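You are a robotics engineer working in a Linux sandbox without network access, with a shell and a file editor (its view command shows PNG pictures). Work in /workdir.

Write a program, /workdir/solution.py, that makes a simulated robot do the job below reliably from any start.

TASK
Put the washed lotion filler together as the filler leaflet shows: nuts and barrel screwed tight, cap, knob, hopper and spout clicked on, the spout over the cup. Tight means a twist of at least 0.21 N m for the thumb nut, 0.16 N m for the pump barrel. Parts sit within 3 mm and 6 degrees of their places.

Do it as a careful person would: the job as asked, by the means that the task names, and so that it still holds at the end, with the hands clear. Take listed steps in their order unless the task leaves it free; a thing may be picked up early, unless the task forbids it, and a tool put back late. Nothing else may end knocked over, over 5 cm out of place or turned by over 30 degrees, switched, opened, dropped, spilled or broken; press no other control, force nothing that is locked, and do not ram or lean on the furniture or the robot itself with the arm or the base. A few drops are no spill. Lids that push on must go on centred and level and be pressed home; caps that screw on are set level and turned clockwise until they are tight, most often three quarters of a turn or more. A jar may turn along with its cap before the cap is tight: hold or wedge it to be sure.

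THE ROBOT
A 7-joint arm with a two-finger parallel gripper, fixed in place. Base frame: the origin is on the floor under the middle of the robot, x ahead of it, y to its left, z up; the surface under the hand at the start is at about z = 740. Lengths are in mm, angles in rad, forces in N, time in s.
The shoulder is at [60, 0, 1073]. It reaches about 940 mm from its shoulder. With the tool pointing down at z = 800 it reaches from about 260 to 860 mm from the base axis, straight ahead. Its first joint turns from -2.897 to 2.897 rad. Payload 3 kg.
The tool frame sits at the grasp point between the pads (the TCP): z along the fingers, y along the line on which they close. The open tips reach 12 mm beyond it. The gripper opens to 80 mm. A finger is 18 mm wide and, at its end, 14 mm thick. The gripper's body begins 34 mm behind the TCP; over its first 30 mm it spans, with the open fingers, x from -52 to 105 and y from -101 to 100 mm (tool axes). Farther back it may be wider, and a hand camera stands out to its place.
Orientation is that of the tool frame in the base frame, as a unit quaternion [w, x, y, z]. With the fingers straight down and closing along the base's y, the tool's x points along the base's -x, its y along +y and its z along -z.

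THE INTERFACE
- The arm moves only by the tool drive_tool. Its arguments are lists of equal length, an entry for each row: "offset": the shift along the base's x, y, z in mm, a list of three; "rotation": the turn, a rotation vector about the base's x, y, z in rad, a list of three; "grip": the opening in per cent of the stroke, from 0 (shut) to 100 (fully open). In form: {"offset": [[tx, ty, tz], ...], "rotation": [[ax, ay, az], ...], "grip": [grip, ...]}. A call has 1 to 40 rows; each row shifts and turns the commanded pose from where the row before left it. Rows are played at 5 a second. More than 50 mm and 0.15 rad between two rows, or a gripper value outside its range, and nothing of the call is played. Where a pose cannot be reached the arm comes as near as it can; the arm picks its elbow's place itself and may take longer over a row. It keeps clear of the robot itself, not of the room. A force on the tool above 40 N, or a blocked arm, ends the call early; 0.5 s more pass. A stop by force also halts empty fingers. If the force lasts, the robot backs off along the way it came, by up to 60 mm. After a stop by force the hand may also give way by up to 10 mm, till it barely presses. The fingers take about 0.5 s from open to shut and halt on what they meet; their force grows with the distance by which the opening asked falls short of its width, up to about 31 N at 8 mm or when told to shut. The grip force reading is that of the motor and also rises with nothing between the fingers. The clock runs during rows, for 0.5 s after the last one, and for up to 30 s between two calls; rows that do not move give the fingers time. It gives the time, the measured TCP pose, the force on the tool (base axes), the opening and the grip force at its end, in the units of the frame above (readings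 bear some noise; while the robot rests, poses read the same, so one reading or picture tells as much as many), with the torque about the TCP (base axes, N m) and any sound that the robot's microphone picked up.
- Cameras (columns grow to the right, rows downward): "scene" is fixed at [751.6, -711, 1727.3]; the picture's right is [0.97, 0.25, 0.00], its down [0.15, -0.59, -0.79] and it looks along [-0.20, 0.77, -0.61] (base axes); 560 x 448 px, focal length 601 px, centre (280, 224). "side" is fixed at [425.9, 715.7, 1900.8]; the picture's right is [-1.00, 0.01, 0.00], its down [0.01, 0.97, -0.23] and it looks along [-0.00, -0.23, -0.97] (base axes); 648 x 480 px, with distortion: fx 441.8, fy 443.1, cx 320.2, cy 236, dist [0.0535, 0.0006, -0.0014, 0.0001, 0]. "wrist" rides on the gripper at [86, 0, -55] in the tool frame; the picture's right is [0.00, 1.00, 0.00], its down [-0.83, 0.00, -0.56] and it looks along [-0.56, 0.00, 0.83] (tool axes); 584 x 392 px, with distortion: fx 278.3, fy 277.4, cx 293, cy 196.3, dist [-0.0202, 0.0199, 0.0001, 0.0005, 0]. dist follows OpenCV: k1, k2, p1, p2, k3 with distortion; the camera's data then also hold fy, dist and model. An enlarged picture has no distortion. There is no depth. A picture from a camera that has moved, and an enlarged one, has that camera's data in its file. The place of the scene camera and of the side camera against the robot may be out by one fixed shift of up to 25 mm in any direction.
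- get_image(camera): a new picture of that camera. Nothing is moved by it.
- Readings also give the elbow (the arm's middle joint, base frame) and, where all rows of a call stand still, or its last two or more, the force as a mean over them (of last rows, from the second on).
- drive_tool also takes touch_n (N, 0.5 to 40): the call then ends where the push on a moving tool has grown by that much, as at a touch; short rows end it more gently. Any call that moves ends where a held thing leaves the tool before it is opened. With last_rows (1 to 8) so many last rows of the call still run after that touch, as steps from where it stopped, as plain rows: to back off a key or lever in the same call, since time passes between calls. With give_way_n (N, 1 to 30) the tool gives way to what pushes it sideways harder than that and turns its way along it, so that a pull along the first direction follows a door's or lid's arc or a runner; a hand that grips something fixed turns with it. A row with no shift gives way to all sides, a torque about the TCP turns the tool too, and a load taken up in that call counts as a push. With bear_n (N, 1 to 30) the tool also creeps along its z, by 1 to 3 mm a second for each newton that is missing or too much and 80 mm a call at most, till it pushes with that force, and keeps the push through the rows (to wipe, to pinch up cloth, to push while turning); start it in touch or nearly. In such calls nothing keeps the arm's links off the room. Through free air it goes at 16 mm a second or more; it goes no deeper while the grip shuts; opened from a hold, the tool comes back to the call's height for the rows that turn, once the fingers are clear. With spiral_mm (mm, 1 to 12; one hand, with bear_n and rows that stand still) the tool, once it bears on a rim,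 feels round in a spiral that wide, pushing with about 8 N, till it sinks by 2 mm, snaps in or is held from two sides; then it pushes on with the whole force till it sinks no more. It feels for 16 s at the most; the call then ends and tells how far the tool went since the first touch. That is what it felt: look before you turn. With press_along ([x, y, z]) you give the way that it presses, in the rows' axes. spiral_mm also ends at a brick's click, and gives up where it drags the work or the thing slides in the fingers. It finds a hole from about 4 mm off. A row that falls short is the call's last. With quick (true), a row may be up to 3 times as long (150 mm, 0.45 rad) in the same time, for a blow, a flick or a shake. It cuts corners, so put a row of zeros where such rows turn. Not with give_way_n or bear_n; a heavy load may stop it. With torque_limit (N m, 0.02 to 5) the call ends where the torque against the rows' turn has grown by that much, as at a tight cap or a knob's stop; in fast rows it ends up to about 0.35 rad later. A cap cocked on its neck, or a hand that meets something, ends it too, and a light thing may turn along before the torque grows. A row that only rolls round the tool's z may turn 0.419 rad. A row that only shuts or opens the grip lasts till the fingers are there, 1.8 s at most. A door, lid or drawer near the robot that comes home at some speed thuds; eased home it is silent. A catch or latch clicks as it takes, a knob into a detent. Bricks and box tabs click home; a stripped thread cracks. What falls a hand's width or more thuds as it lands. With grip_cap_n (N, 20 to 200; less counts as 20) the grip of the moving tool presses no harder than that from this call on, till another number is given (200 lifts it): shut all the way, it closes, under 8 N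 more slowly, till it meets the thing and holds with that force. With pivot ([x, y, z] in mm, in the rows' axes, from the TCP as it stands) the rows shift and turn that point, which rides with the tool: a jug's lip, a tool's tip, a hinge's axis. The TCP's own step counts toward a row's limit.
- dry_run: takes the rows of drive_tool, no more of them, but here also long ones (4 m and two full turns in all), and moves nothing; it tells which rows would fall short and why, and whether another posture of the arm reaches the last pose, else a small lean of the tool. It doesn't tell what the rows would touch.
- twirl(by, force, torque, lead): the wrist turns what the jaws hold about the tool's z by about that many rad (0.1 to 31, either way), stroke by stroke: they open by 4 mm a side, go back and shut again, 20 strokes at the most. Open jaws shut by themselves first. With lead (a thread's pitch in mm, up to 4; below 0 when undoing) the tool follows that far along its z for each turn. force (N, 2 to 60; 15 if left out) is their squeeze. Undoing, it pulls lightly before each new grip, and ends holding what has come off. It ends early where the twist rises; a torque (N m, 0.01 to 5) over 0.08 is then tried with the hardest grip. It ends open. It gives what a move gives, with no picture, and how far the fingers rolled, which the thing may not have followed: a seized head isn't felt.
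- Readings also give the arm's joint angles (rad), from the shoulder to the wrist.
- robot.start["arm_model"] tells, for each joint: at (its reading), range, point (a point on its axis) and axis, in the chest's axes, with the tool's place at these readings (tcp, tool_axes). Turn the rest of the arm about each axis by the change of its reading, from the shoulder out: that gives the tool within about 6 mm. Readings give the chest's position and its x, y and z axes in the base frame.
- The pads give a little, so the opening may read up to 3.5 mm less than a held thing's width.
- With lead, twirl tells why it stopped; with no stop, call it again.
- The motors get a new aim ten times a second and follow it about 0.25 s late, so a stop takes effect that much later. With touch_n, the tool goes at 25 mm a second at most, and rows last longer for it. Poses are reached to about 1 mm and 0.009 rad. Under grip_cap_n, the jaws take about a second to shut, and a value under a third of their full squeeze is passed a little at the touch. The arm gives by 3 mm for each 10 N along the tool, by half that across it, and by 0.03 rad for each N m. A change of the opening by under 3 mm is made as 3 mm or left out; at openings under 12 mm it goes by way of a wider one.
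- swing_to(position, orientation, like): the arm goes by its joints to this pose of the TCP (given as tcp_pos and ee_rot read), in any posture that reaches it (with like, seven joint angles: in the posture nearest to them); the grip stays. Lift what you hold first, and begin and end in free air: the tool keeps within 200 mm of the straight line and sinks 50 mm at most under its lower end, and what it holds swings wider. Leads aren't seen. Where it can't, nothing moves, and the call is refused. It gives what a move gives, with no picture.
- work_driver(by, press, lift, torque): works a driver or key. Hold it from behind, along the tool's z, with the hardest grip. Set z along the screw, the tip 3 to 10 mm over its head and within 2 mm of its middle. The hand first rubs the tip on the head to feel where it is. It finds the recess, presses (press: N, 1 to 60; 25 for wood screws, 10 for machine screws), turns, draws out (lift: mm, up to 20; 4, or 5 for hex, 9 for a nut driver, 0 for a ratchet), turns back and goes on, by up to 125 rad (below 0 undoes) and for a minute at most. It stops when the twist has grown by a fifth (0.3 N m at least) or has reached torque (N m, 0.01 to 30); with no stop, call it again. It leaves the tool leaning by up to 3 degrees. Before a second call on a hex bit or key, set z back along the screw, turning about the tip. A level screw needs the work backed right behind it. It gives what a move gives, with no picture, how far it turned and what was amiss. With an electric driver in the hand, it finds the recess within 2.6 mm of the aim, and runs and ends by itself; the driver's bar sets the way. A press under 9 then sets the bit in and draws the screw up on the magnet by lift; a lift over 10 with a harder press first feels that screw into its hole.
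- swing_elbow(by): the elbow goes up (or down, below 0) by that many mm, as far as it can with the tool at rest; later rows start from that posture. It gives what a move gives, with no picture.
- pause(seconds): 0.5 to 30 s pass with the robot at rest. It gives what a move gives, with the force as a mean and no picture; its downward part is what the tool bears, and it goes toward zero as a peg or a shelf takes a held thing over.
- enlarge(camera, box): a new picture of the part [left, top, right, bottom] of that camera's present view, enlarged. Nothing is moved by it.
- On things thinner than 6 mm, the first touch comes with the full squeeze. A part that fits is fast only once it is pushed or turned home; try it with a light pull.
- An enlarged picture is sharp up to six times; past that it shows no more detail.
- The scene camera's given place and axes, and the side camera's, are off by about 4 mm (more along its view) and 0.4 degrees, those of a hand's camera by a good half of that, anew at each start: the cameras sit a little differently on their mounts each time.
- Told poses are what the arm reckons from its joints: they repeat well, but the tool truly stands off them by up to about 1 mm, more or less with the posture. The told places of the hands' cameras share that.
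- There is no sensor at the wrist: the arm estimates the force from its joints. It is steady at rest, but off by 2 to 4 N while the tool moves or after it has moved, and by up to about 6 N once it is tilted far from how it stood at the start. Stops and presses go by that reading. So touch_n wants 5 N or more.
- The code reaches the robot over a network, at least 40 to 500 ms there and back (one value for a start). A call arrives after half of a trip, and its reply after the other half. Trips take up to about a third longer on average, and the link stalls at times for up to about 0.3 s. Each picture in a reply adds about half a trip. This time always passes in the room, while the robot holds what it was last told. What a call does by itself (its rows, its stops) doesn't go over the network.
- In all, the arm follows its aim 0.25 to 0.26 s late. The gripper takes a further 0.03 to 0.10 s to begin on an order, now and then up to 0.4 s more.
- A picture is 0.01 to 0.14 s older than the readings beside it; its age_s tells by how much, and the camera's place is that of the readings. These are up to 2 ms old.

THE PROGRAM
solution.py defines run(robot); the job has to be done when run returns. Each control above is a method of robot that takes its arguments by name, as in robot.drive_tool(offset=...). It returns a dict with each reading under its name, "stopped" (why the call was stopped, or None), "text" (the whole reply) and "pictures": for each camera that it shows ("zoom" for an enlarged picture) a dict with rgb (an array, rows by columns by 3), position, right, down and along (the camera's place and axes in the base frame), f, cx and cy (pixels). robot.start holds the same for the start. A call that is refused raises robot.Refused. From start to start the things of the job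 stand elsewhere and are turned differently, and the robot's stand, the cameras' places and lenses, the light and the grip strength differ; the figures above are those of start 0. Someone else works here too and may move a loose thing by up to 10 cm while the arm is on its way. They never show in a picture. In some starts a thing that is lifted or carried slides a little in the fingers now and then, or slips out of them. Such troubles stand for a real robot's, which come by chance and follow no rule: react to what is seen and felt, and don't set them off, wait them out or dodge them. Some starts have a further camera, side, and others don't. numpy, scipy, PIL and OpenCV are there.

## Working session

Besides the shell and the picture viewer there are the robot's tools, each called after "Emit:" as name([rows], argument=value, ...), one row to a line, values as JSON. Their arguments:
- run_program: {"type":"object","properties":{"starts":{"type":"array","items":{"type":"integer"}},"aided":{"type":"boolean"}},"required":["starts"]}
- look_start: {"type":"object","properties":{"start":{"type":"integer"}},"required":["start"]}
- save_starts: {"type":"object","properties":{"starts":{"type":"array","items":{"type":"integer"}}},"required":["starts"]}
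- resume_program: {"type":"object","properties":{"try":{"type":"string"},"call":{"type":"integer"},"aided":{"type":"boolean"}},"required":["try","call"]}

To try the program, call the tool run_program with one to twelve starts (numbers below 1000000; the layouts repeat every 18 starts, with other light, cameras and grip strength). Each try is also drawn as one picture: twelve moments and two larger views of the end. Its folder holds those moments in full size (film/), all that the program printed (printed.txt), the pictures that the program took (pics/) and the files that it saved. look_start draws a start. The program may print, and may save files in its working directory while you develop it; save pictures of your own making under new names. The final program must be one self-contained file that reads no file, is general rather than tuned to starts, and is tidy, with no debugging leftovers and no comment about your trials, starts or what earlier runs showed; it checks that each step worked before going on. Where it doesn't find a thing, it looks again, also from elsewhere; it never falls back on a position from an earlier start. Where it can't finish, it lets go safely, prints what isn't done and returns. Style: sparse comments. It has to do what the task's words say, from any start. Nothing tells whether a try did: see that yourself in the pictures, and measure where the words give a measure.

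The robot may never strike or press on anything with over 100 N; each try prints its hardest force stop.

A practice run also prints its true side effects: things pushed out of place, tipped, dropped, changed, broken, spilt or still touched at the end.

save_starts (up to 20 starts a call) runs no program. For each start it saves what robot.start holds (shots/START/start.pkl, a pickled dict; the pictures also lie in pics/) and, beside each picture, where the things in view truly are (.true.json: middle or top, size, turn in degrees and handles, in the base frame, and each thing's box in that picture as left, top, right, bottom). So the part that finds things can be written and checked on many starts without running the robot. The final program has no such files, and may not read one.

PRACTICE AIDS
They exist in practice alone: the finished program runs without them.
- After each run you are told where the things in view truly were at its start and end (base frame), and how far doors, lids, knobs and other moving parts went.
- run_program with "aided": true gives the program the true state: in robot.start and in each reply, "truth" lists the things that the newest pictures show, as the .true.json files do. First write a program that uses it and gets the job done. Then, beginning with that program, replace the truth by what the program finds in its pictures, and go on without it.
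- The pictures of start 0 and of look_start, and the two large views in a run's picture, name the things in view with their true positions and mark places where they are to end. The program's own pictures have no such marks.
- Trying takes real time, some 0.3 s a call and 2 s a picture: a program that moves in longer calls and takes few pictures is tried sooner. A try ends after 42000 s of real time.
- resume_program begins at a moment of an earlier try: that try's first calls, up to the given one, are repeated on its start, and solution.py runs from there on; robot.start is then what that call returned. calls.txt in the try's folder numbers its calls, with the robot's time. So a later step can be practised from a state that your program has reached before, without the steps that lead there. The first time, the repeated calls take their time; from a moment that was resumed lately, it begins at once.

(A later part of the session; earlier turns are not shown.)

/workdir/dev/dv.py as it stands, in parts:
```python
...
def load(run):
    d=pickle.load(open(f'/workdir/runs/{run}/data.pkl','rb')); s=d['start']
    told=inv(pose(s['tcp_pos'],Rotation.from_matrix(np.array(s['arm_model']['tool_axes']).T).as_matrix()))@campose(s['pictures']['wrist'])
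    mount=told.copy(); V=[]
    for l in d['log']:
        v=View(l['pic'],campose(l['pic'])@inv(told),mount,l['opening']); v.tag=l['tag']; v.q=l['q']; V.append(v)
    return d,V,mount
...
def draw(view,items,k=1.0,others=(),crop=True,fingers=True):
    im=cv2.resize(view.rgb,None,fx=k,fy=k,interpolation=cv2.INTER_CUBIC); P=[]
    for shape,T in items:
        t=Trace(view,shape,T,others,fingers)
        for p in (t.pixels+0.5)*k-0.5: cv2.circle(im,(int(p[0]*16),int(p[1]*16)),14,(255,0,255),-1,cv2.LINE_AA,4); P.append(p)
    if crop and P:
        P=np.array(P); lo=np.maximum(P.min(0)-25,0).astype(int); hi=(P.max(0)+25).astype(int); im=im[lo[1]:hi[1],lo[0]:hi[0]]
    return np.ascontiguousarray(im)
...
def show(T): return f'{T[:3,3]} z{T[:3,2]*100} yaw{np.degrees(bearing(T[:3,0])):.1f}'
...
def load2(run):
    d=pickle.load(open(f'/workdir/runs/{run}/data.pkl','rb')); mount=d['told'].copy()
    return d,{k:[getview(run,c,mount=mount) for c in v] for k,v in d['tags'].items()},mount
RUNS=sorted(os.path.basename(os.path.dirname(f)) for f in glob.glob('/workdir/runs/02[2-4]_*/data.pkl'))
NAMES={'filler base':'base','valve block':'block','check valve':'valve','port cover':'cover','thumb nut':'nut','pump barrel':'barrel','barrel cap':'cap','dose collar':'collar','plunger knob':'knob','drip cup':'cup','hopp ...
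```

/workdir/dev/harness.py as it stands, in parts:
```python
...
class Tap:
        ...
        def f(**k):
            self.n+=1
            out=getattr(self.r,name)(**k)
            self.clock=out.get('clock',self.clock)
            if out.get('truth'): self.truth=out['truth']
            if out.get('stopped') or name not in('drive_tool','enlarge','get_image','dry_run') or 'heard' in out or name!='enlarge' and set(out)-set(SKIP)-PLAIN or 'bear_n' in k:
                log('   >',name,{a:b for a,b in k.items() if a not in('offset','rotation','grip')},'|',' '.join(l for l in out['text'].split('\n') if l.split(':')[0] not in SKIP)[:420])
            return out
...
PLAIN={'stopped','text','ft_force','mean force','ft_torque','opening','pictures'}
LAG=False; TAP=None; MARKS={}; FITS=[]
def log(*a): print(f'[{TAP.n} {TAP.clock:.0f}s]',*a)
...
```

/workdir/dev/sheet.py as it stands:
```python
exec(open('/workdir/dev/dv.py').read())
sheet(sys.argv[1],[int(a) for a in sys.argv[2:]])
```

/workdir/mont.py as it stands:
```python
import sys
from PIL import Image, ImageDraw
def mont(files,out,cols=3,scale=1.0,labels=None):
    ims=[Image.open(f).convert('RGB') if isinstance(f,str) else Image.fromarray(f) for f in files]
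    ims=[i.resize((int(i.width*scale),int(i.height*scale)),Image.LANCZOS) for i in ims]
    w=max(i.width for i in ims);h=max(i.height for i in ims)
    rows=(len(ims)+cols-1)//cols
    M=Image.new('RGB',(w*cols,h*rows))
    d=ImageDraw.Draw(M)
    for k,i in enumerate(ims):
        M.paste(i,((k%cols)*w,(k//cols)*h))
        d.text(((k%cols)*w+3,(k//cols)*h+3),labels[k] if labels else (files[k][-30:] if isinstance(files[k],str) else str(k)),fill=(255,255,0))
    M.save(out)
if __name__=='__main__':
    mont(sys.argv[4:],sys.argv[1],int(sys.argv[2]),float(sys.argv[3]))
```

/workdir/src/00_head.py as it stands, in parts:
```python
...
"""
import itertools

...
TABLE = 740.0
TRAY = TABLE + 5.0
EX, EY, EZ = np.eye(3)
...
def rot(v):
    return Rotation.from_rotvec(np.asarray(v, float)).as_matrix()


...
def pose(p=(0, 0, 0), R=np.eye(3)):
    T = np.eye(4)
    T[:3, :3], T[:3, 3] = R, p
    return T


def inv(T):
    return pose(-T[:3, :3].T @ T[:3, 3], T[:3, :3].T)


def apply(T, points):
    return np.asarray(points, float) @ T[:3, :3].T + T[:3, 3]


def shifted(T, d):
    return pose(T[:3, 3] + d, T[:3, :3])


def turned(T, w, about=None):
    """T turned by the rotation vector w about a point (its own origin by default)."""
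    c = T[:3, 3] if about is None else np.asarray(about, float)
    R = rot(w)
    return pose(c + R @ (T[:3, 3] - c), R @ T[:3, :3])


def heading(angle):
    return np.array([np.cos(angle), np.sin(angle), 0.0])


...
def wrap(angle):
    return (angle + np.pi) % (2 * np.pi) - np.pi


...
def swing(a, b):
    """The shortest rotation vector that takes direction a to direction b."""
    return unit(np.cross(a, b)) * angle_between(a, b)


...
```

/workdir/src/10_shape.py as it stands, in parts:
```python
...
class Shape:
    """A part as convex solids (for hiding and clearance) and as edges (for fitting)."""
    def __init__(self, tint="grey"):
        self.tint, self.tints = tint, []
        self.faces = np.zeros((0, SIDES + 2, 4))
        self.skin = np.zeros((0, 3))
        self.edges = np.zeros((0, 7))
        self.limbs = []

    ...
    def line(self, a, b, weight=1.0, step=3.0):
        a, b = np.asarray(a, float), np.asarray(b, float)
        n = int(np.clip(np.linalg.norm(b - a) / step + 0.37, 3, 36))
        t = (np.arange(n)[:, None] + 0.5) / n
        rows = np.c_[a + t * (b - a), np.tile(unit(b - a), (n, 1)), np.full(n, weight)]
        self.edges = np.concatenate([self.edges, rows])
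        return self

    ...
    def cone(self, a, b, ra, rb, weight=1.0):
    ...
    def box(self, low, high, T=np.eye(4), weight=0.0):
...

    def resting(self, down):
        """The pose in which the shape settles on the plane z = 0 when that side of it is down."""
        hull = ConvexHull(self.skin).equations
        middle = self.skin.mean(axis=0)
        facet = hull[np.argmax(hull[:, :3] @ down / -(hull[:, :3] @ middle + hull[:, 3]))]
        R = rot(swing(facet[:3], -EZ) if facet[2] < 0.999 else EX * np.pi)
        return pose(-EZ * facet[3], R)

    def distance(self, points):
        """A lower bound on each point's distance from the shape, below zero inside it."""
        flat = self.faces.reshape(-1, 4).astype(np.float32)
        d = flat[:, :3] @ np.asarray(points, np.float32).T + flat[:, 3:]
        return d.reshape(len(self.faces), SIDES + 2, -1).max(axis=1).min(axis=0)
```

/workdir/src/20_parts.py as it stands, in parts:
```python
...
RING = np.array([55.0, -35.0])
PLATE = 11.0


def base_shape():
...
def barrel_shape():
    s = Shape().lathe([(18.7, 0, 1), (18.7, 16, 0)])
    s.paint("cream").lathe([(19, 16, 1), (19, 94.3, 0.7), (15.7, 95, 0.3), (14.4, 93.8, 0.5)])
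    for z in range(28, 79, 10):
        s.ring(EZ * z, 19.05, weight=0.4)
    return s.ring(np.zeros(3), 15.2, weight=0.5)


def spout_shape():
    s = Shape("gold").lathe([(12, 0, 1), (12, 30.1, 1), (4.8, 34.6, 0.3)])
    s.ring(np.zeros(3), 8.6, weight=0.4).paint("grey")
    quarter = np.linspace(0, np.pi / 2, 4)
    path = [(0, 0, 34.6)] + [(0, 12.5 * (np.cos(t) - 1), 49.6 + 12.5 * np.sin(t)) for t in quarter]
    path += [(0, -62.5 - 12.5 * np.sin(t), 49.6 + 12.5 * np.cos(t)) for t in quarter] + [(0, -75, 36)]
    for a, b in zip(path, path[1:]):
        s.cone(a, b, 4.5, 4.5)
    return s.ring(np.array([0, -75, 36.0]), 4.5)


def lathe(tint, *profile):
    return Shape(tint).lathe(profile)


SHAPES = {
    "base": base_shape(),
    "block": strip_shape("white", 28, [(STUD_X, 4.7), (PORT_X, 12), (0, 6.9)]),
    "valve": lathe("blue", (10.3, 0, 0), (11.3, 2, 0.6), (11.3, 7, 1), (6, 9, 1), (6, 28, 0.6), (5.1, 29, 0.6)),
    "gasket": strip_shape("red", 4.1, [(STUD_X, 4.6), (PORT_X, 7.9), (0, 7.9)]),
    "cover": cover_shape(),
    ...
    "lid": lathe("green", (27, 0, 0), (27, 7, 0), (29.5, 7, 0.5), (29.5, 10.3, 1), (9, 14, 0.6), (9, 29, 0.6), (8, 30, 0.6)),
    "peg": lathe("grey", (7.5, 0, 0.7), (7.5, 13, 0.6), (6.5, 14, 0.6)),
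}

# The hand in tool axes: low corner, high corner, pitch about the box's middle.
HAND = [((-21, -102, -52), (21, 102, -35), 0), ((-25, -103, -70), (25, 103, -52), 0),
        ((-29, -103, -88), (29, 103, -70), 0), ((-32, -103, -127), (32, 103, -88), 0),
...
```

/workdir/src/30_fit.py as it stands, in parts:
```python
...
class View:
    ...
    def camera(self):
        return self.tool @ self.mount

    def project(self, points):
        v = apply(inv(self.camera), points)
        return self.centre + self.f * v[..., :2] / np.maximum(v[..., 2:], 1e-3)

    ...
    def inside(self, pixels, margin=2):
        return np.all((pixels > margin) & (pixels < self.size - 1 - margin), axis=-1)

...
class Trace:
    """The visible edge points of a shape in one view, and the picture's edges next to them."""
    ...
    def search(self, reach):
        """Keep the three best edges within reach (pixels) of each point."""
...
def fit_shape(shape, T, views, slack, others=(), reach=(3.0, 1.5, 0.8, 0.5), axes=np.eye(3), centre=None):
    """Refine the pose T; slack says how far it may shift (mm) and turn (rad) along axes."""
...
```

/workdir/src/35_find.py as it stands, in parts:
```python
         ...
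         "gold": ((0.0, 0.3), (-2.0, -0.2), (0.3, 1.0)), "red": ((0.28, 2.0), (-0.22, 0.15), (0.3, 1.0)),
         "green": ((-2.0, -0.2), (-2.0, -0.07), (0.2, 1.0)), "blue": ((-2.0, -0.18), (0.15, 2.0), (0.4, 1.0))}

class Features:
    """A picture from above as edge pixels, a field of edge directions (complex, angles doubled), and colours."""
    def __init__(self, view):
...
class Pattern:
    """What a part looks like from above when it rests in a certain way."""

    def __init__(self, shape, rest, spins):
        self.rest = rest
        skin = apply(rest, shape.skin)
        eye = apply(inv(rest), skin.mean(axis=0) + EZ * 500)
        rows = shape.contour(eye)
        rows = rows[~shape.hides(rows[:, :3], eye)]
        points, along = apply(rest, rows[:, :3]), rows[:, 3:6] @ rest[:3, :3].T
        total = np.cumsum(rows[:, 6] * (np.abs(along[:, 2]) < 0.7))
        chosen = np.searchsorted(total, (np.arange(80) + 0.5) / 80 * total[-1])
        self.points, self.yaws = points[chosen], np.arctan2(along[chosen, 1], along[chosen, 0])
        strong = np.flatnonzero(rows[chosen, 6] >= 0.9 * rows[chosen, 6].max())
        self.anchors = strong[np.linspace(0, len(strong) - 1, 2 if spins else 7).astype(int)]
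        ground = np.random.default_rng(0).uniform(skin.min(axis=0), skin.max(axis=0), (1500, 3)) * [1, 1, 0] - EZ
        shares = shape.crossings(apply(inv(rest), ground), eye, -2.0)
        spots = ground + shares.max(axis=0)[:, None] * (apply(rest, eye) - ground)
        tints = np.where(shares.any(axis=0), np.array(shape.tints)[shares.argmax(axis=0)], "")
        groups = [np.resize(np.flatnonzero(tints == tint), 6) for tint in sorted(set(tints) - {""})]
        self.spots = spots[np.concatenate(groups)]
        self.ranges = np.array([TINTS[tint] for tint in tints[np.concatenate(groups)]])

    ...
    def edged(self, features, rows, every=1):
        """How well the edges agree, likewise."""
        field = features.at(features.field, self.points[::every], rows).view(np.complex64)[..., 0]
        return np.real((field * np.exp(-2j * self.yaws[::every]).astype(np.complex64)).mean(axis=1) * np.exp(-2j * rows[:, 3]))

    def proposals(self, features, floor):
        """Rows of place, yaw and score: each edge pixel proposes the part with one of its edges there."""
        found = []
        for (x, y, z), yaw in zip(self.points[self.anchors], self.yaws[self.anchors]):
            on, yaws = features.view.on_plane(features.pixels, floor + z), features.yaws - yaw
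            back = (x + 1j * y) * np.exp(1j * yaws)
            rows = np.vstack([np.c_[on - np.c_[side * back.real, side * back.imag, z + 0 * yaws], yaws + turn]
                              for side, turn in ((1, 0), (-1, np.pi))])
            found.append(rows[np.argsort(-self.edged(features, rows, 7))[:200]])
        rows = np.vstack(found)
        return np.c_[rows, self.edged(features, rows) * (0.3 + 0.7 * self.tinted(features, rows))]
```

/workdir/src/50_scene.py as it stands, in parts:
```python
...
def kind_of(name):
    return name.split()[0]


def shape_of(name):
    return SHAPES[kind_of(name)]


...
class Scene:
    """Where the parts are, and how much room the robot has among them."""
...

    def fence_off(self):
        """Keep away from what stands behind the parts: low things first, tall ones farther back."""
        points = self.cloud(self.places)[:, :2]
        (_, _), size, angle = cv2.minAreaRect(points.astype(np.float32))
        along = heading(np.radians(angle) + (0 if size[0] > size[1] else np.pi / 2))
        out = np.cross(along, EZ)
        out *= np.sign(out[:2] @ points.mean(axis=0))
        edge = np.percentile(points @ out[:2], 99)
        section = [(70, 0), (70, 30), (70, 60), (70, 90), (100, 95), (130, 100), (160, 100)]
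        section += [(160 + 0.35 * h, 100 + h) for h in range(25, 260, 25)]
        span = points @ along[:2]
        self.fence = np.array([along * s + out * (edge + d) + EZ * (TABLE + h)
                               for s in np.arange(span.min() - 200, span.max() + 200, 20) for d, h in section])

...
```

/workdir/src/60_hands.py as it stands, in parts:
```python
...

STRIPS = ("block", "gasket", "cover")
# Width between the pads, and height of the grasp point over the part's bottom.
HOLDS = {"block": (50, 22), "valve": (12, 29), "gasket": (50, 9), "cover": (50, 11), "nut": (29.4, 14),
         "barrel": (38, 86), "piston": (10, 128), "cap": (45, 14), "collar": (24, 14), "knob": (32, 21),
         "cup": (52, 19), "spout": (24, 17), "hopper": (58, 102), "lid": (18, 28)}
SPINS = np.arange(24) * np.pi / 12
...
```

View /tmp/f.png

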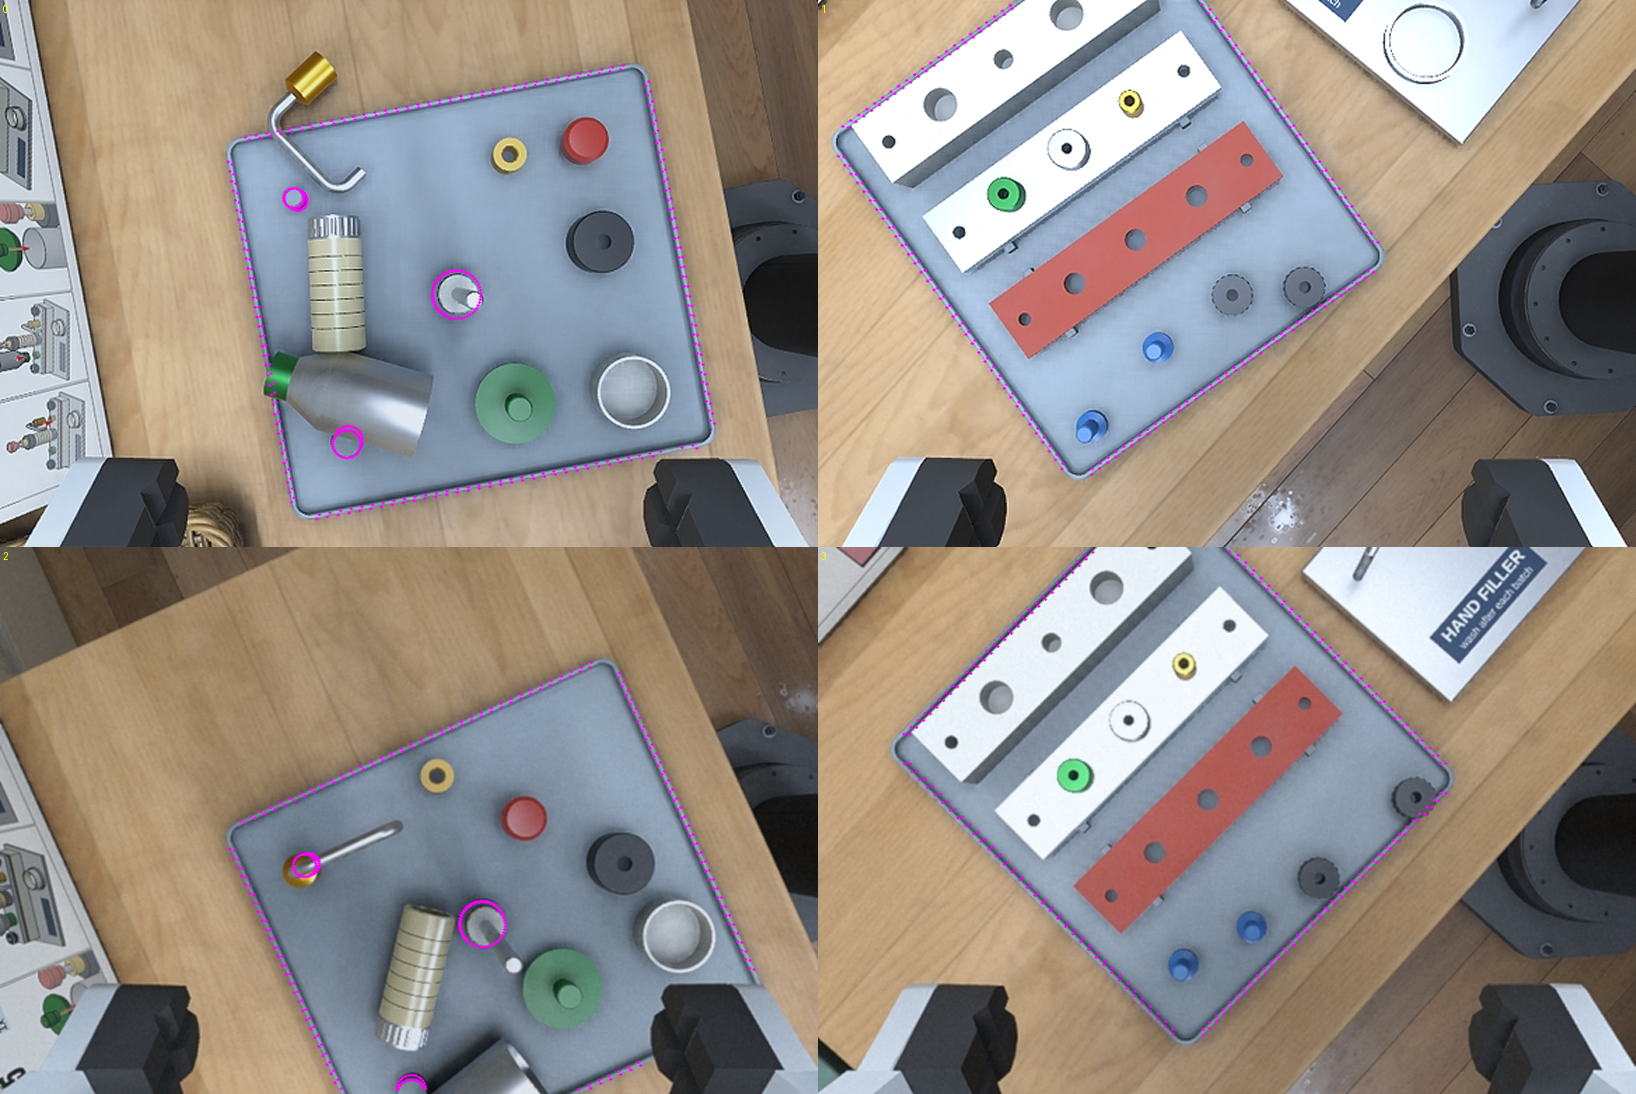

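```bash
cd /workdir && grep -h "lifted" runs/0{08,09,10,11}_start0/printed.txt | head -5; python3 - <<'E'
p='src/20_parts.py'; s=open(p).read()
s=s.replace('''def lathe(tint, *profile):''','''def tray_shape():
    s = Shape().box([-142, -157, 0], [142, 157, 3])
    s.skin = s.skin[:0]
    for side in (1, -1):
        T = pose(R=np.diag([side, side, 1.0]))
        s.box([142, -160, 8.5], [145, 160, 9], T).box([-145, 157, 8.5], [145, 160, 9], T)
        for x, y in ((144.6, 159.5), (141.7, 156.6)):
            s.line((side * x, -148, 9.3), (side * x, 148, 9.3)).line((-133, side * y, 9.3), (133, side * y, 9.3))
    return s


def rack_shape():
    """The pegs and the piston's socket on one of the trays."""
    s = Shape()
    for at, r, top in (((92, 114), 7.5, 19), ((-92, 110), 11, 18), (SOCKET[:2], 17, 13)):
        s.lathe([(r, 5, 0), (r, top, 1)], at)
    return s


def lathe(tint, *profile):''')
s=s.replace('''    "peg": lathe("grey", (7.5, 0, 0.7), (7.5, 13, 0.6), (6.5, 14, 0.6)),
''','''    "tray": tray_shape(),
    "rack": rack_shape(),
''')
s=s.replace('''PLATE = 11.0
''','''PLATE = 11.0
SOCKET = np.array([0.0, 10.0, 5.0])
''')
s=s.replace('''
# The hand in tool axes''','''STRIPS = ("block", "gasket", "cover")
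# How many turns about its axis leave a part looking the same; the round ones are tried in 24.
SYMMETRY = {**dict.fromkeys(SHAPES, 24), "base": 1, "cover": 1, "spout": 1, "block": 2, "gasket": 2, "tray": 2}

# The hand in tool axes''')
open(p,'w').write(s)

p='src/10_shape.py'; s=open(p).read()
old=s[s.index('    def resting(self'):s.index('    def distance(self')]
s=s.replace(old,'''    @functools.cached_property
    def hull(self):
        return ConvexHull(self.skin).equations

    @functools.cached_property
    def middle(self):
        return (self.skin.min(axis=0) + self.skin.max(axis=0)) / 2

    def rested(self, T, floor):
        """The pose T tipped onto the side that is under its middle, and set down at the height floor."""
        normals, inner = self.hull[:, :3], self.skin.mean(axis=0)
        side = normals[np.argmax(normals @ T[2, :3] / (normals @ inner + self.hull[:, 3]))]
        T = turned(T, swing(T[:3, :3] @ side, -EZ), apply(T, self.middle))
        return shifted(T, EZ * (floor - apply(T, self.skin)[:, 2].min()))

''')
open(p,'w').write(s)
p='src/00_head.py'; s=open(p).read()
s=s.replace('import itertools','import functools\nimport itertools'); open(p,'w').write(s)
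p='src/35_find.py'; s=open(p).read()
s=s.replace('''        return np.c_[rows, self.edged(features, rows) * (0.3 + 0.7 * self.tinted(features, rows))]
''','''        tinted = 0.3 + 0.7 * self.tinted(features, rows)
        return np.c_[rows, tinted, tinted * self.edged(features, rows)]

    def peaks(self, pictures, floor):
        """Poses, each with its colour score, from the likeliest on."""
        rows = np.vstack([self.proposals(features, floor) for features in pictures])
        rows = rows[np.argsort(-rows[:, 5])]
        while len(rows) and rows[0, 5] > 0.25:
            yield pose(rows[0, :3], rot(EZ * rows[0, 3])) @ self.rest, rows[0, 4]
            alike = np.abs(wrap((rows[:, 3] - rows[0, 3]) * self.symmetry)) < 0.4 * self.symmetry
            rows = rows[~alike | (np.linalg.norm(rows[:, :2] - rows[0, :2], axis=1) > 12)]


@functools.lru_cache(None)
def patterns(kind, usual):
    """The ways in which a part is usually found, or else those in which it may have fallen."""
    tips = [0, 1, -1] if kind == "spout" else [0, 1] if kind in ("barrel", "hopper") else [0]
    if not usual:
        tips = [] if kind in ("base", "tray", "spout") else [2] if len(tips) > 1 or kind == "gasket" else [1, 2]
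    axis = EX if kind in STRIPS else EY
    return [Pattern(kind, rot(axis * tip * np.pi / 2)) for tip in tips]
''')
s=s.replace('''    def __init__(self, shape, rest, spins):
        self.rest = rest
''','''    def __init__(self, kind, R):
        shape = SHAPES[kind]
        rest = pose(-R @ shape.middle, R)
        self.rest = rest = shape.rested(rest, 0.0) if R[2, 2] < 0.9 else np.eye(4)
        self.symmetry = SYMMETRY[kind] if abs(R[2, 2]) > 0.9 else 1
''')
s=s.replace("2 if spins else 7","2 if self.symmetry > 2 else 7")
s=s.replace('"""Rows of place, yaw and score: each edge pixel proposes the part with one of its edges there."""','"""Rows of place, yaw, colour score and score: each edge pixel proposes the part with an edge there."""')
open(p,'w').write(s)

p='src/50_scene.py'; s=open(p).read()
s=s.replace('''    def fence_off(self):''','''    def floor(self, points):
        """The height of the table, tray or base plate under each point."""
        height = np.full(np.shape(points)[:-1], TABLE)
        for name, half, top in (("tray 1", (145, 160), TRAY), ("tray 2", (145, 160), TRAY), ("base", (125, 75), TABLE + PLATE)):
            if name in self.places:
                height = np.where(np.all(np.abs(apply(inv(self.places[name]), points)[..., :2]) < half, axis=-1), top, height)
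        return height

    def locate(self, name, T, views, reach=(5, 3, 1.5, 0.8, 0.5), extra=()):
        """Fit a loose part: as resting on what is under it, unless it fits better propped up."""
        kind, shape = kind_of(name), shape_of(name)
        middle = apply(T, shape.middle)
        others = [(s, at) for s, at in self.others(name) if np.linalg.norm(at[:2, 3] - middle[:2]) < 300] + list(extra)
        views = sorted(views, key=lambda view: np.linalg.norm(view.project(middle) - view.size / 2))
        views = [view for view in views[:3] if view.inside(view.project(middle), -100)]
        if kind in ("base", "tray"):
            return fit_shape(shape, shifted(T, EZ * (TABLE - T[2, 3])), views, (5, 5, 0.3, 0, 0, 0.05), others, reach)
        floors = [self.floor(middle)] + [TRAY + 8] * (kind in ("gasket", "cover"))
        fits = [fit_shape(shape, shape.rested(T, floor), views, (5, 5, 0.3, 0, 0, 0.05), others, reach) for floor in floors]
        best = max(fits, key=lambda fit: fit.score)
        starts = [T] + [turned(best.T, heading(a) * 0.3, middle) for a in np.arange(4) * np.pi / 2
                        if 0.35 < best.score < 0.8 and kind not in STRIPS]
        free = max((fit_shape(shape, at, views, (5, 5, 3, 0.15, 0.15, 0.05), others, reach) for at in starts),
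                   key=lambda fit: fit.score)
        skin = apply(free.T, shape.skin)
        return free if free.score > best.score + 0.04 and (skin[:, 2] - self.floor(skin)).min() > -3.5 else best

    def overlaps(self, name, T):
        """Whether a part at T would share its room with one that is already known."""
        shape = shape_of(name)
        if kind_of(name) == "tray":
            return self.floor(T[:3, 3]) > TABLE
        for other, at in self.places.items():
            if kind_of(other) not in ("tray", "rack") and np.linalg.norm(at[:2, 3] - T[:2, 3]) < 250:
                for a, b, between in ((shape, shape_of(other), inv(at) @ T), (shape_of(other), shape, inv(T) @ at)):
                    inner = a.middle + 0.7 * (a.skin[::3] - a.middle)
                    if np.mean(b.distance(apply(between, inner[a.distance(inner) < 0])) < 0) > 0.2:
                        return True
        return False

    def find(self, names, views):
        """Search the views for the named parts; tells which of them are not to be seen."""
        pictures = [Features(view) for view in views]
        for name in names:
            self.places.pop(name, None)
        for usual in (True, False):
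            for name in [name for name in names if name not in self.places]:
                kind, best = kind_of(name), (0.55, None)
                for pattern in patterns(kind, usual):
                    peaks = pattern.peaks(pictures, TABLE if kind in ("base", "tray") else TRAY + 4 * (kind in STRIPS))
                    free = (peak for peak in itertools.islice(peaks, 40) if not self.overlaps(name, peak[0]))
                    for T, tinted in itertools.islice(free, 3):
                        fit = self.locate(name, T, views)
                        score = fit.score * min(tinted + 0.1, 1) * min(0.5 + fit.seen, 1)
                        log('     try', name, show(fit.T), f'{fit.score:.2f} {tinted:.2f} {fit.seen:.2f}') if VERBOSE else 0  #dev
                        if score > best[0] and not self.overlaps(name, fit.T):
                            best = (score, fit.T)
                if best[1] is not None:
                    self.places[name] = best[1]
                    log('  found', name, show(best[1]), f'{best[0]:.2f}')  #dev
        return [name for name in names if name not in self.places]

    def fence_off(self):''')
open(p,'w').write(s)
E
echo "VERBOSE=False" >> dev/dv.py; sed -i 's/^LAG=False;/LAG=False; VERBOSE=False;/' dev/harness.py
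cat > dev/findtest.py <<'E'
exec(open('/workdir/dev/dv.py').read())
import time
MM=pickle.load(open('/workdir/dev/mounts2.pkl','rb'))
ALL=['base','tray 1','tray 2','cover','gasket','block','lid','knob','hopper','barrel','piston','cap','valve 1','valve 2','nut 1','nut 2','spout','collar','cup']
ims=[]; VERBOSE=True
for run in sys.argv[1:] or RUNS:
    d,V,m=load2(run); m[:]=MM[run]; sc=Scene(None); L={}
    def log(tag,name,*a):
        if 'try' in tag: f,t,s=map(float,a[-1].split()); L.setdefault(name,[]).append((f*min(t+.1,1)*min(.5+s,1),np.array(a[0][1:a[0].index(']')].split(),float)))
    t=time.time(); miss=sc.find(ALL,V['survey']); out=f'{run[4:]} {time.time()-t:.0f}s missing {miss}'
    for n,T in sc.places.items():
        tr=np.array([t['centre'] for t in d['truth'] if NAMES.get(t['name'],t['name'])==kind_of(n)]+[[0,0,0]]); c=apply(T,shape_of(n).middle)
        e=(c-tr)[np.argmin(np.linalg.norm(c-tr,axis=1))]; sco=sorted(L[n],key=lambda x:-x[0]); same=[P[:3,3] for k,P in sc.places.items() if kind_of(k)==kind_of(n)]
        second=max([s for s,p in sco if min(np.linalg.norm(p-q) for q in same)>10]+[0])
        tilt=np.degrees(np.arccos(np.clip(T[2,2],-1,1)))
        bad=np.linalg.norm(e)>2.5 and kind_of(n) not in('tray','hopper')
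        if bad or sco[0][0]<0.75 or second>sco[0][0]-0.2 or 2<tilt<88 or tilt>92: out+=f'\n    {n} {sco[0][0]:.2f}/{second:.2f} tilt {tilt:.0f}'+(f' ERR {e}' if bad else '')
    print(out)
    for key in('piston','gasket'):
        v=min(V['survey'],key=lambda v:np.linalg.norm(v.camera[:2,3]-sc.places[key][:2,3])); ims.append(draw(v,sc.others(),1,crop=False)[:,:470])
mont(ims,'/tmp/f.png',4,1)
E
python3 dev/findtest.py
```

```text
[13 20s] lifted 50.2 [-0.52 -0.38 -5.35] [0.08, -0.35, -0.05]
[37 56s] lifted 10.8 [ 0.25 -0.32 -1.22] [0.06, 0.11, -0.17]
[61 89s] lifted 10.8 [-0.25  0.08 -1.35] [0.0, -0.03, 0.01]
[83 122s] lifted 49.6 [-0.37  0.15 -1.72] [-0.08, -0.09, -0.16]
[106 154s] lifted 50.0 [ 0.   -1.1  -4.82] [0.06, -0.16, -0.23]Traceback (most recent call last):
  File "/workdir/dev/findtest.py", line 10, in <module>
    t=time.time(); miss=sc.find(ALL,V['survey']); out=f'{run[4:]} {time.time()-t:.0f}s missing {miss}'
                        ~~~~~~~^^^^^^^^^^^^^^^^^
  File "/workdir/src/50_scene.py", line 91, in find
    for pattern in patterns(kind, usual):
                   ~~~~~~~~^^^^^^^^^^^^^
  File "/workdir/src/35_find.py", line 108, in patterns
    return [Pattern(kind, rot(axis * tip * np.pi / 2)) for tip in tips]
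            ~~~~~~~^^^^^^^^^^^^^^^^^^^^^^^^^^^^^^^^^^^
  File "/workdir/src/35_find.py", line 64, in __init__
    self.spots = spots[np.concatenate(groups)]
                       ~~~~~~~~~~~~~~^^^^^^^^
ValueError: need at least one array to concatenate
```

```bash
cd /workdir && sed -i 's/Shape().box(\[-142, -157, 0\], \[142, 157, 3\])/Shape().box([-142, -157, -2], [142, 157, 3])/' src/20_parts.py && python3 dev/findtest.py
```

```text
start19 22s missing ['spout']
    barrel 0.71/0.45 tilt 90
    valve 1 0.79/0.00 tilt 4
    collar 0.84/0.71 tilt 0
start27 24s missing []
    lid 0.88/0.00 tilt 4
    barrel 0.63/0.55 tilt 90
    spout 0.66/0.45 tilt 94 ERR [-2.62 -2.22  0.08]
start18 25s missing ['spout']
    valve 2 0.74/0.00 tilt 0
    barrel 0.73/0.42 tilt 180
start20 24s missing ['spout']
    hopper 0.66/0.29 tilt 0
    barrel 0.62/0.29 tilt 90
    valve 1 0.75/0.28 tilt 6
    valve 2 0.71/0.28 tilt 0
    nut 2 0.76/0.24 tilt 16 ERR [-2.11 -0.73 -1.2 ]
    cup 0.74/0.32 tilt 0
start21 26s missing ['spout']
    base 0.83/0.36 tilt 0 ERR [ 1.   -3.33  0.39]
    cover 0.91/0.00 tilt 0 ERR [ 1.99 -2.99  0.22]
    gasket 0.98/0.62 tilt 0 ERR [ 1.56 -2.48  0.02]
    block 0.95/0.40 tilt 0 ERR [ 2.01 -2.55  0.01]
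    lid 0.81/0.48 tilt 0 ERR [ 0.3  -3.27 -0.01]
    knob 0.87/0.00 tilt 0 ERR [-0.96 -2.49  0.5 ]
    barrel 0.74/0.59 tilt 90 ERR [-0.36 -2.62 -0.29]
    piston 0.81/0.42 tilt 0 ERR [-0.72 -2.41  0.51]
    valve 1 0.81/0.00 tilt 5 ERR [ 2.43 -1.63 -0.42]
    valve 2 0.78/0.00 tilt 0 ERR [ 2.29 -2.42  0.5 ]
    nut 1 0.82/0.25 tilt 0 ERR [ 2.25 -2.75  0.54]
    collar 0.86/0.52 tilt 0 ERR [-0.56 -2.69  0.07]
start23 26s missing []
    hopper 0.72/0.31 tilt 3
    barrel 0.72/0.42 tilt 90
    valve 1 0.78/0.43 tilt 6 ERR [ 2.53  0.08 -0.52]
    valve 2 0.76/0.43 tilt 7
    spout 0.61/0.45 tilt 94 ERR [ 0.39 -0.94 -5.9 ]
    collar 0.85/0.66 tilt 0
    cup 0.82/0.20 tilt 1 ERR [ 2.01  0.65 -1.49]
start24 27s missing []
    knob 0.72/0.38 tilt 0
    hopper 0.72/0.36 tilt 0
    barrel 0.73/0.48 tilt 90
    valve 1 0.73/0.30 tilt 0
    valve 2 0.71/0.30 tilt 0
    spout 0.59/0.37 tilt 94 ERR [ 0.53 -4.34  0.13]
start26 26s missing []
    hopper 0.68/0.34 tilt 0
    barrel 0.65/0.51 tilt 90
    valve 1 0.81/0.29 tilt 6
    valve 2 0.78/0.29 tilt 4
    nut 2 0.74/0.28 tilt 12
    spout 0.58/0.36 tilt 94 ERR [-3.62  1.89  0.12]
    collar 0.84/0.64 tilt 0
start30 26s missing []
    barrel 0.66/0.63 tilt 90
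    valve 1 0.79/0.29 tilt 6
    spout 0.76/0.34 tilt 2 ERR [ 0.4   2.32 -1.35]
start33 29s missing []
    lid 0.78/0.00 tilt 2
    hopper 0.71/0.29 tilt 0
    barrel 0.68/0.58 tilt 90 ERR [-0.62 -2.43 -0.29]
    spout 0.56/0.42 tilt 94 ERR [-3.89 -3.09  0.09]
    collar 0.86/0.61 tilt 2
    cup 0.76/0.31 tilt 3
start31 32s missing []
    cover 0.90/0.00 tilt 4
    hopper 0.72/0.26 tilt 0
    barrel 0.67/0.60 tilt 90
    valve 1 0.81/0.00 tilt 6
    valve 2 0.77/0.00 tilt 6
    nut 2 0.79/0.30 tilt 16 ERR [ 0.78 -1.39 -2.61]
    spout 0.58/0.39 tilt 94 ERR [ 3.1  -2.38  0.11]
start35 32s missing ['spout']
    barrel 0.66/0.62 tilt 90
    valve 1 0.82/0.51 tilt 5
    collar 0.83/0.68 tilt 0
numpy/_core/fromnumeric.py:3860: RuntimeWarning: Mean of empty slice.
  return _methods._mean(a, axis=axis, dtype=dtype,
numpy/_core/_methods.py:144: RuntimeWarning: invalid value encountered in scalar divide
  ret = ret.dtype.type(ret / rcount)
```

```bash
cd /workdir && cat > /tmp/b.py <<'E'
exec(open('/workdir/dev/dv.py').read())
MM=pickle.load(open('/workdir/dev/mounts2.pkl','rb')); VERBOSE=True
def log(*a): print(*a)
ims=[]
for run,names in (('022_start19',['spout','barrel']),('023_start18',['spout','barrel']),('024_start35',['spout','barrel'])):
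    d,V,m=load2(run); m[:]=MM[run]; sc=Scene(None); print(run)
    VERBOSE=False; sc.find(['tray 1','tray 2'],V['survey']); VERBOSE=True
    sc.find(names,V['survey'])
    F=[Features(v) for v in V['survey']]
    pk=max(((p.proposals(f,745)[:,5].max(),i,j) for i,p in enumerate(patterns('spout',True)) if i for j,f in enumerate(F)))
    T,t=next(patterns('spout',True)[pk[1]].peaks(F,745)); fit=sc.locate('spout',T,V['survey']+V['spout']); print(pk,fit.score,show(fit.T))
    ims+=[draw(V['survey'][pk[2]],[(SHAPES['spout'],fit.T)],4),draw(V['spout'][0],[(SHAPES['spout'],fit.T)],2)]
mont(ims,'/tmp/f.png',3,1)
E
python3 /tmp/b.py 2>&1 | cut -c1-130
```

```text
022_start19
  found tray 1 [530.22 322.14 740.13] z[  0.   0. 100.] yaw-45.0 0.91
  found tray 2 [102.18 739.37 740.04] z[  0.   0. 100.] yaw-53.8 0.86
     try spout [793.35 385.82 745.09] z[-6.37  5.55 99.64] yaw42.2 0.46 0.98 0.93
     try spout [842.42 344.72 746.23] z[ -3.4  -11.65  99.26] yaw-133.6 0.44 1.00 0.97
     try spout [651.62 545.66 745.63] z[ 25.52 -40.08  87.99] yaw40.4 0.33 0.92 0.60
     try spout [632.95 240.6  759.18] z[-55.91  82.56  -7.6 ] yaw-101.1 0.54 1.00 0.70
     try spout [-16.19 840.25 759.21] z[87.93 47.03 -7.6 ] yaw163.0 0.38 1.00 0.71
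     try spout [277.11 770.02 759.23] z[ 61.05 -78.83  -7.6 ] yaw82.6 0.28 0.98 0.77
     try spout [-65.08 801.28 759.22] z[-67.52 -73.37  -7.6 ] yaw-87.5 0.28 0.92 0.94
     try spout [331.56 686.62 754.21] z[-57.99  81.12  -7.6 ] yaw170.7 0.31 0.99 0.75
     try spout [-154.34  879.22  754.22] z[-67.4   73.49  -7.6 ] yaw177.7 0.45 0.79 0.47
     try barrel [405.57 319.97 745.93] z[ 6.36  7.54 99.51] yaw127.6 0.30 0.74 0.98
     try barrel [392.21 343.04 745.02] z[  0.   0. 100.] yaw149.1 0.21 0.78 0.98
     try barrel [420.05 307.44 746.09] z[ 7.21 -0.24 99.74] yaw68.3 0.30 0.71 0.83
     try barrel [616.74 393.64 763.72] z[-95.37 -30.06  -0.  ] yaw107.5 0.71 1.00 0.86
     try barrel [506.54 358.85 763.75] z[95.36 30.09  0.  ] yaw-72.5 0.45 0.96 0.86
     try barrel [758.35 490.11 758.77] z[ 71.13 -70.29  -0.  ] yaw-134.7 0.42 0.86 0.53
  found barrel [616.74 393.64 763.72] z[-95.37 -30.06  -0.  ] yaw107.5 0.71
(np.float64(0.5984683546552486), 1, 6) 0.6185337916968289 [632.81 241.05 755.08] z[-55.17  83.4    0.27] yaw-148.5
023_start18
  found tray 1 [130.85 655.51 740.22] z[  0.   0. 100.] yaw-45.2 0.92
  found tray 2 [570.79 213.9  740.21] z[  0.   0. 100.] yaw134.9 0.91
     try spout [330.88 819.69 745.28] z[-1.38  2.18 99.97] yaw-132.3 0.36 0.92 0.38
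     try spout [335.21 812.11 744.37] z[ 3.92 -3.2  99.87] yaw-135.7 0.35 0.91 0.33
     try spout [293.39 854.85 744.94] z[ 1.04  1.85 99.98] yaw44.9 0.34 0.90 0.39
     try spout [629.99 248.84 759.2 ] z[ 98.64 -14.55  -7.6 ] yaw126.4 0.48 0.91 0.92
     try spout [388.88 159.39 759.21] z[-47.01  87.93  -7.6 ] yaw-107.0 0.37 1.00 0.96
     try spout [628.92 239.21 759.22] z[99.53 -6.01 -7.6 ] yaw131.4 0.48 0.76 0.93
     try spout [596.01 119.49 759.2 ] z[ 73.58 -67.3   -7.6 ] yaw2.7 0.32 0.98 0.73
     try spout [193.71 641.23 759.18] z[69.89 71.11 -7.6 ] yaw90.7 0.32 0.88 0.84
     try spout [630.34 394.98 759.22] z[-87.81  47.25  -7.6 ] yaw-163.1 0.31 0.88 0.81
     try barrel [442.43 239.35 745.01] z[  0.   0. 100.] yaw146.0 0.19 0.86 0.93
     try barrel [426.26 260.38 745.01] z[  0.   0. 100.] yaw52.2 0.32 0.88 0.78
     try barrel [455.83 214.43 745.  ] z[  0.   0. 100.] yaw97.1 0.20 0.82 0.98
     try barrel [164.63 669.34 763.73] z[ 70.79 -70.63   0.  ] yaw-134.9 0.34 0.87 0.86
     try barrel [808.14 397.19 758.77] z[ 70.92 -70.5   -0.  ] yaw-134.8 0.42 0.92 0.64
     try barrel [243.17 590.6  763.71] z[-70.44  70.98   0.  ] yaw44.8 0.28 0.83 0.93
     try barrel [648.46 291.14 839.96] z[   0.   -0. -100.] yaw156.4 0.73 0.90 0.66
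     try barrel [443.36 240.25 841.86] z[ -0.72  -7.3  -99.73] yaw113.3 0.27 1.00 0.90
     try barrel [426.14 260.46 840.  ] z[  -0.   -0. -100.] yaw56.4 0.34 1.00 0.74
  found barrel [648.46 291.14 839.96] z[   0.   -0. -100.] yaw156.4 0.73
(np.float64(0.5862311357010876), 1, 6) 0.6034294970534624 [629.97 248.99 756.44] z[ 98.84 -15.19   0.27] yaw-96.0
024_start35
  found tray 1 [530.53 320.37 740.16] z[  0.   0. 100.] yaw-45.2 0.95
  found tray 2 [141.03 747.73 740.21] z[  0.   0. 100.] yaw-57.6 0.90
     try spout [841.05 368.42 746.05] z[ 2.02  6.31 99.78] yaw-136.1 0.32 1.00 0.87
     try spout [816.83 390.06 744.45] z[-7.2  -1.5  99.73] yaw43.3 0.35 1.00 0.93
     try spout [780.06 438.37 745.63] z[ 25.5  -40.09  87.99] yaw40.4 0.30 1.00 0.46
     try spout [144.8  913.74 759.19] z[82.4  56.15 -7.6 ] yaw169.1 0.35 0.87 0.59
     try spout [330.42 761.68 759.22] z[ 40.5  -91.11  -7.6 ] yaw68.8 0.36 0.96 0.68
     try spout [556.96 228.75 759.22] z[ 70.87 -70.14  -7.6 ] yaw90.1 0.32 0.86 0.96
     try spout [714.   238.94 759.14] z[21.46 97.37 -7.6 ] yaw122.7 0.50 0.98 0.76
     try spout [555.77 229.26 758.19] z[ 72.73 -68.5    4.23] yaw82.3 0.33 0.88 0.92
     try spout [237.8  904.61 759.23] z[-65.86  74.87  -7.6 ] yaw176.5 0.32 0.91 0.56
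     try barrel [210.59 533.95 740.02] z[  0.   0. 100.] yaw-111.0 0.21 0.72 1.00
     try barrel [257.1  627.29 740.  ] z[  0.   0. 100.] yaw-132.8 0.31 0.92 0.88
     try barrel [495.64 115.82 739.99] z[  0.   0. 100.] yaw-45.7 0.23 0.90 0.91
     try barrel [643.16 331.71 763.71] z[-59.97  80.03   0.  ] yaw36.8 0.70 0.98 0.87
     try barrel [573.63 423.86 763.71] z[ 60.49 -79.63  -0.  ] yaw-142.8 0.51 1.00 0.84
     try barrel [560.5  -28.35 758.76] z[-68.7   72.67   0.  ] yaw43.4 0.27 0.90 0.99
  found barrel [643.16 331.71 763.71] z[-59.97  80.03   0.  ] yaw36.8 0.70
(np.float64(0.5883211780712895), 2, 5) 0.5340359628524609 [713.42 241.41 752.14] z[19.86 97.72  7.55] yaw-157.3
```

View /tmp/f.png

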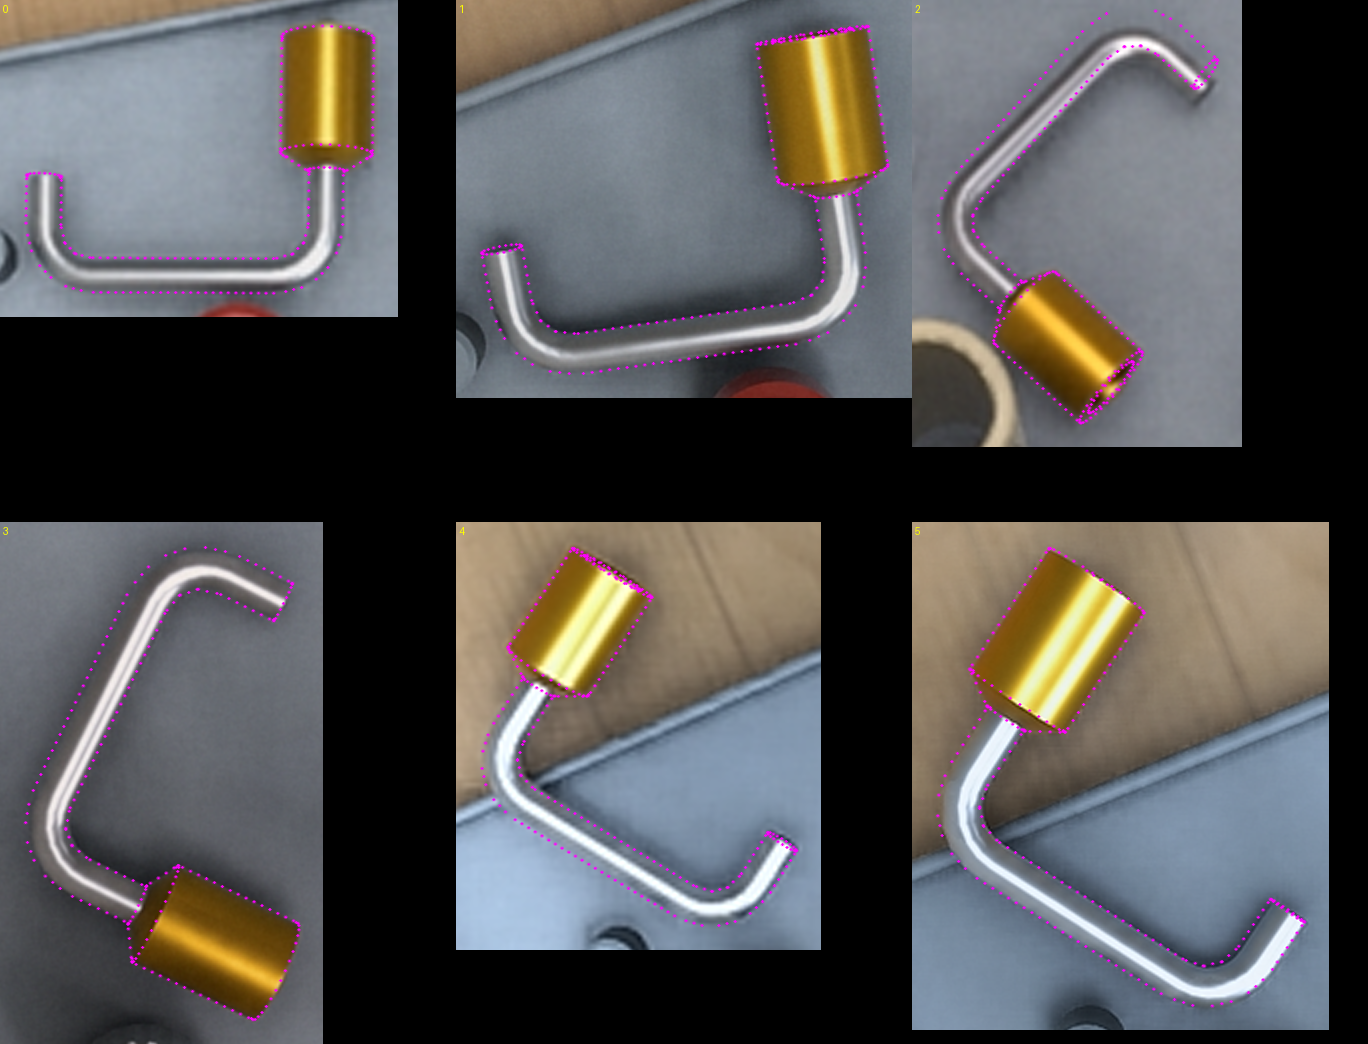

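```bash
cd /workdir && python3 - <<'E'
p='src/20_parts.py'; s=open(p).read()
s=s.replace('''    s = Shape("gold").lathe([(12, 0, 1), (12, 30.1, 1), (4.8, 34.6, 0.3)])''','''    s = Shape("brass").lathe([(12, 0, 1), (12, 30.1, 1), (4.8, 34.6, 0.3)], limbs=1.5)
    s.balance = np.array([0, -14, 25.0])''')
s=s.replace("s.cone(a, b, 4.5, 4.5)","s.cone(a, b, 4.5, 4.5, 0.5)")
s=s.replace('''    s = Shape().lathe([(18.7, 0, 1), (18.7, 16, 0)])
''','''    s = Shape().lathe([(18.7, 0, 1), (18.7, 16, 0)])
    s.bore = 16.3
''')
open(p,'w').write(s)
p='src/10_shape.py'; s=open(p).read()
s=s.replace("        self.tint, self.tints = tint, []\n","        self.tint, self.tints, self.bore = tint, [], 0.0\n")
s=s.replace('''    def rested(self''','''    @functools.cached_property
    def balance(self):
        return self.skin.mean(axis=0)

    def rested(self''')
s=s.replace('''        normals, inner = self.hull[:, :3], self.skin.mean(axis=0)
        side = normals[np.argmax(normals @ T[2, :3] / (normals @ inner + self.hull[:, 3]))]''','''        normals = self.hull[:, :3]
        side = normals[np.argmax(normals @ T[2, :3] / (normals @ self.balance + self.hull[:, 3]))]''')
open(p,'w').write(s)
p='src/35_find.py'; s=open(p).read()
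s=s.replace('''"blue": ((-2.0, -0.18), (0.15, 2.0), (0.4, 1.0))}''','''"blue": ((-2.0, -0.18), (0.15, 2.0), (0.4, 1.0)),
         "brass": ((0.0, 0.6), (-4.0, -0.48), (0.25, 1.0))}''')
s=s.replace("eye, -2.0)","eye, -1.3)")
s=s.replace('''        tints = np.where(shares.any(axis=0), np''','''        walls = np.linalg.norm(apply(inv(rest), spots)[:, :2], axis=1) > shape.bore
        tints = np.where(shares.any(axis=0) & walls, np''')
open(p,'w').write(s)
E
cat >> dev/dv.py <<'E'
def drawq(view,shape,T,k=1.0,others=()):
    im=cv2.resize(view.rgb,None,fx=k,fy=k,interpolation=cv2.INTER_CUBIC); t=Trace(view,shape,T,others)
    width=max(0.45*t.scale,1.1); t.search(2*width); q=(np.exp(-0.5*(t.found/width)**2)*np.minimum(t.trust/0.55,1)).max(1)
    P=(t.pixels+0.5)*k-0.5
    for p,a in zip(P,q): cv2.circle(im,(int(p[0]*16),int(p[1]*16)),22,(255,0,0) if a<.35 else (255,255,0) if a<.7 else (0,255,0),-1,cv2.LINE_AA,4)
    lo=np.maximum(P.min(0)-25,0).astype(int); hi=(P.max(0)+25).astype(int)
    return np.ascontiguousarray(im[lo[1]:hi[1],lo[0]:hi[0]])
E
cat > /tmp/b.py <<'E'
exec(open('/workdir/dev/dv.py').read())
MM=pickle.load(open('/workdir/dev/mounts2.pkl','rb'))
ims=[]
for run in ('022_start27','024_start35','023_start24'):
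    d,V,m=load2(run); m[:]=MM[run]; sc=Scene(None)
    sc.find(['tray 1','tray 2','hopper','barrel','valve 1'],V['survey'])
    for n,k in (('barrel',3.5),('valve 1',9),('hopper',2.5)):
        T=sc.places[n]; v=min(V['survey'],key=lambda v:np.linalg.norm(v.camera[:2,3]-T[:2,3])); ims.append(drawq(v,shape_of(n),T,k))
    f=sc.locate('barrel',sc.places['barrel'],V['barrel']); ims.append(drawq(V['barrel'][0],SHAPES['barrel'],f.T,1.1)); print(f.score)
mont(ims,'/tmp/f.png',4,1)
E
python3 /tmp/b.py 2>&1 | cut -c1-130
```

```text
0.8727564076490325
0.8798984653599281
0.8564600107591501
```

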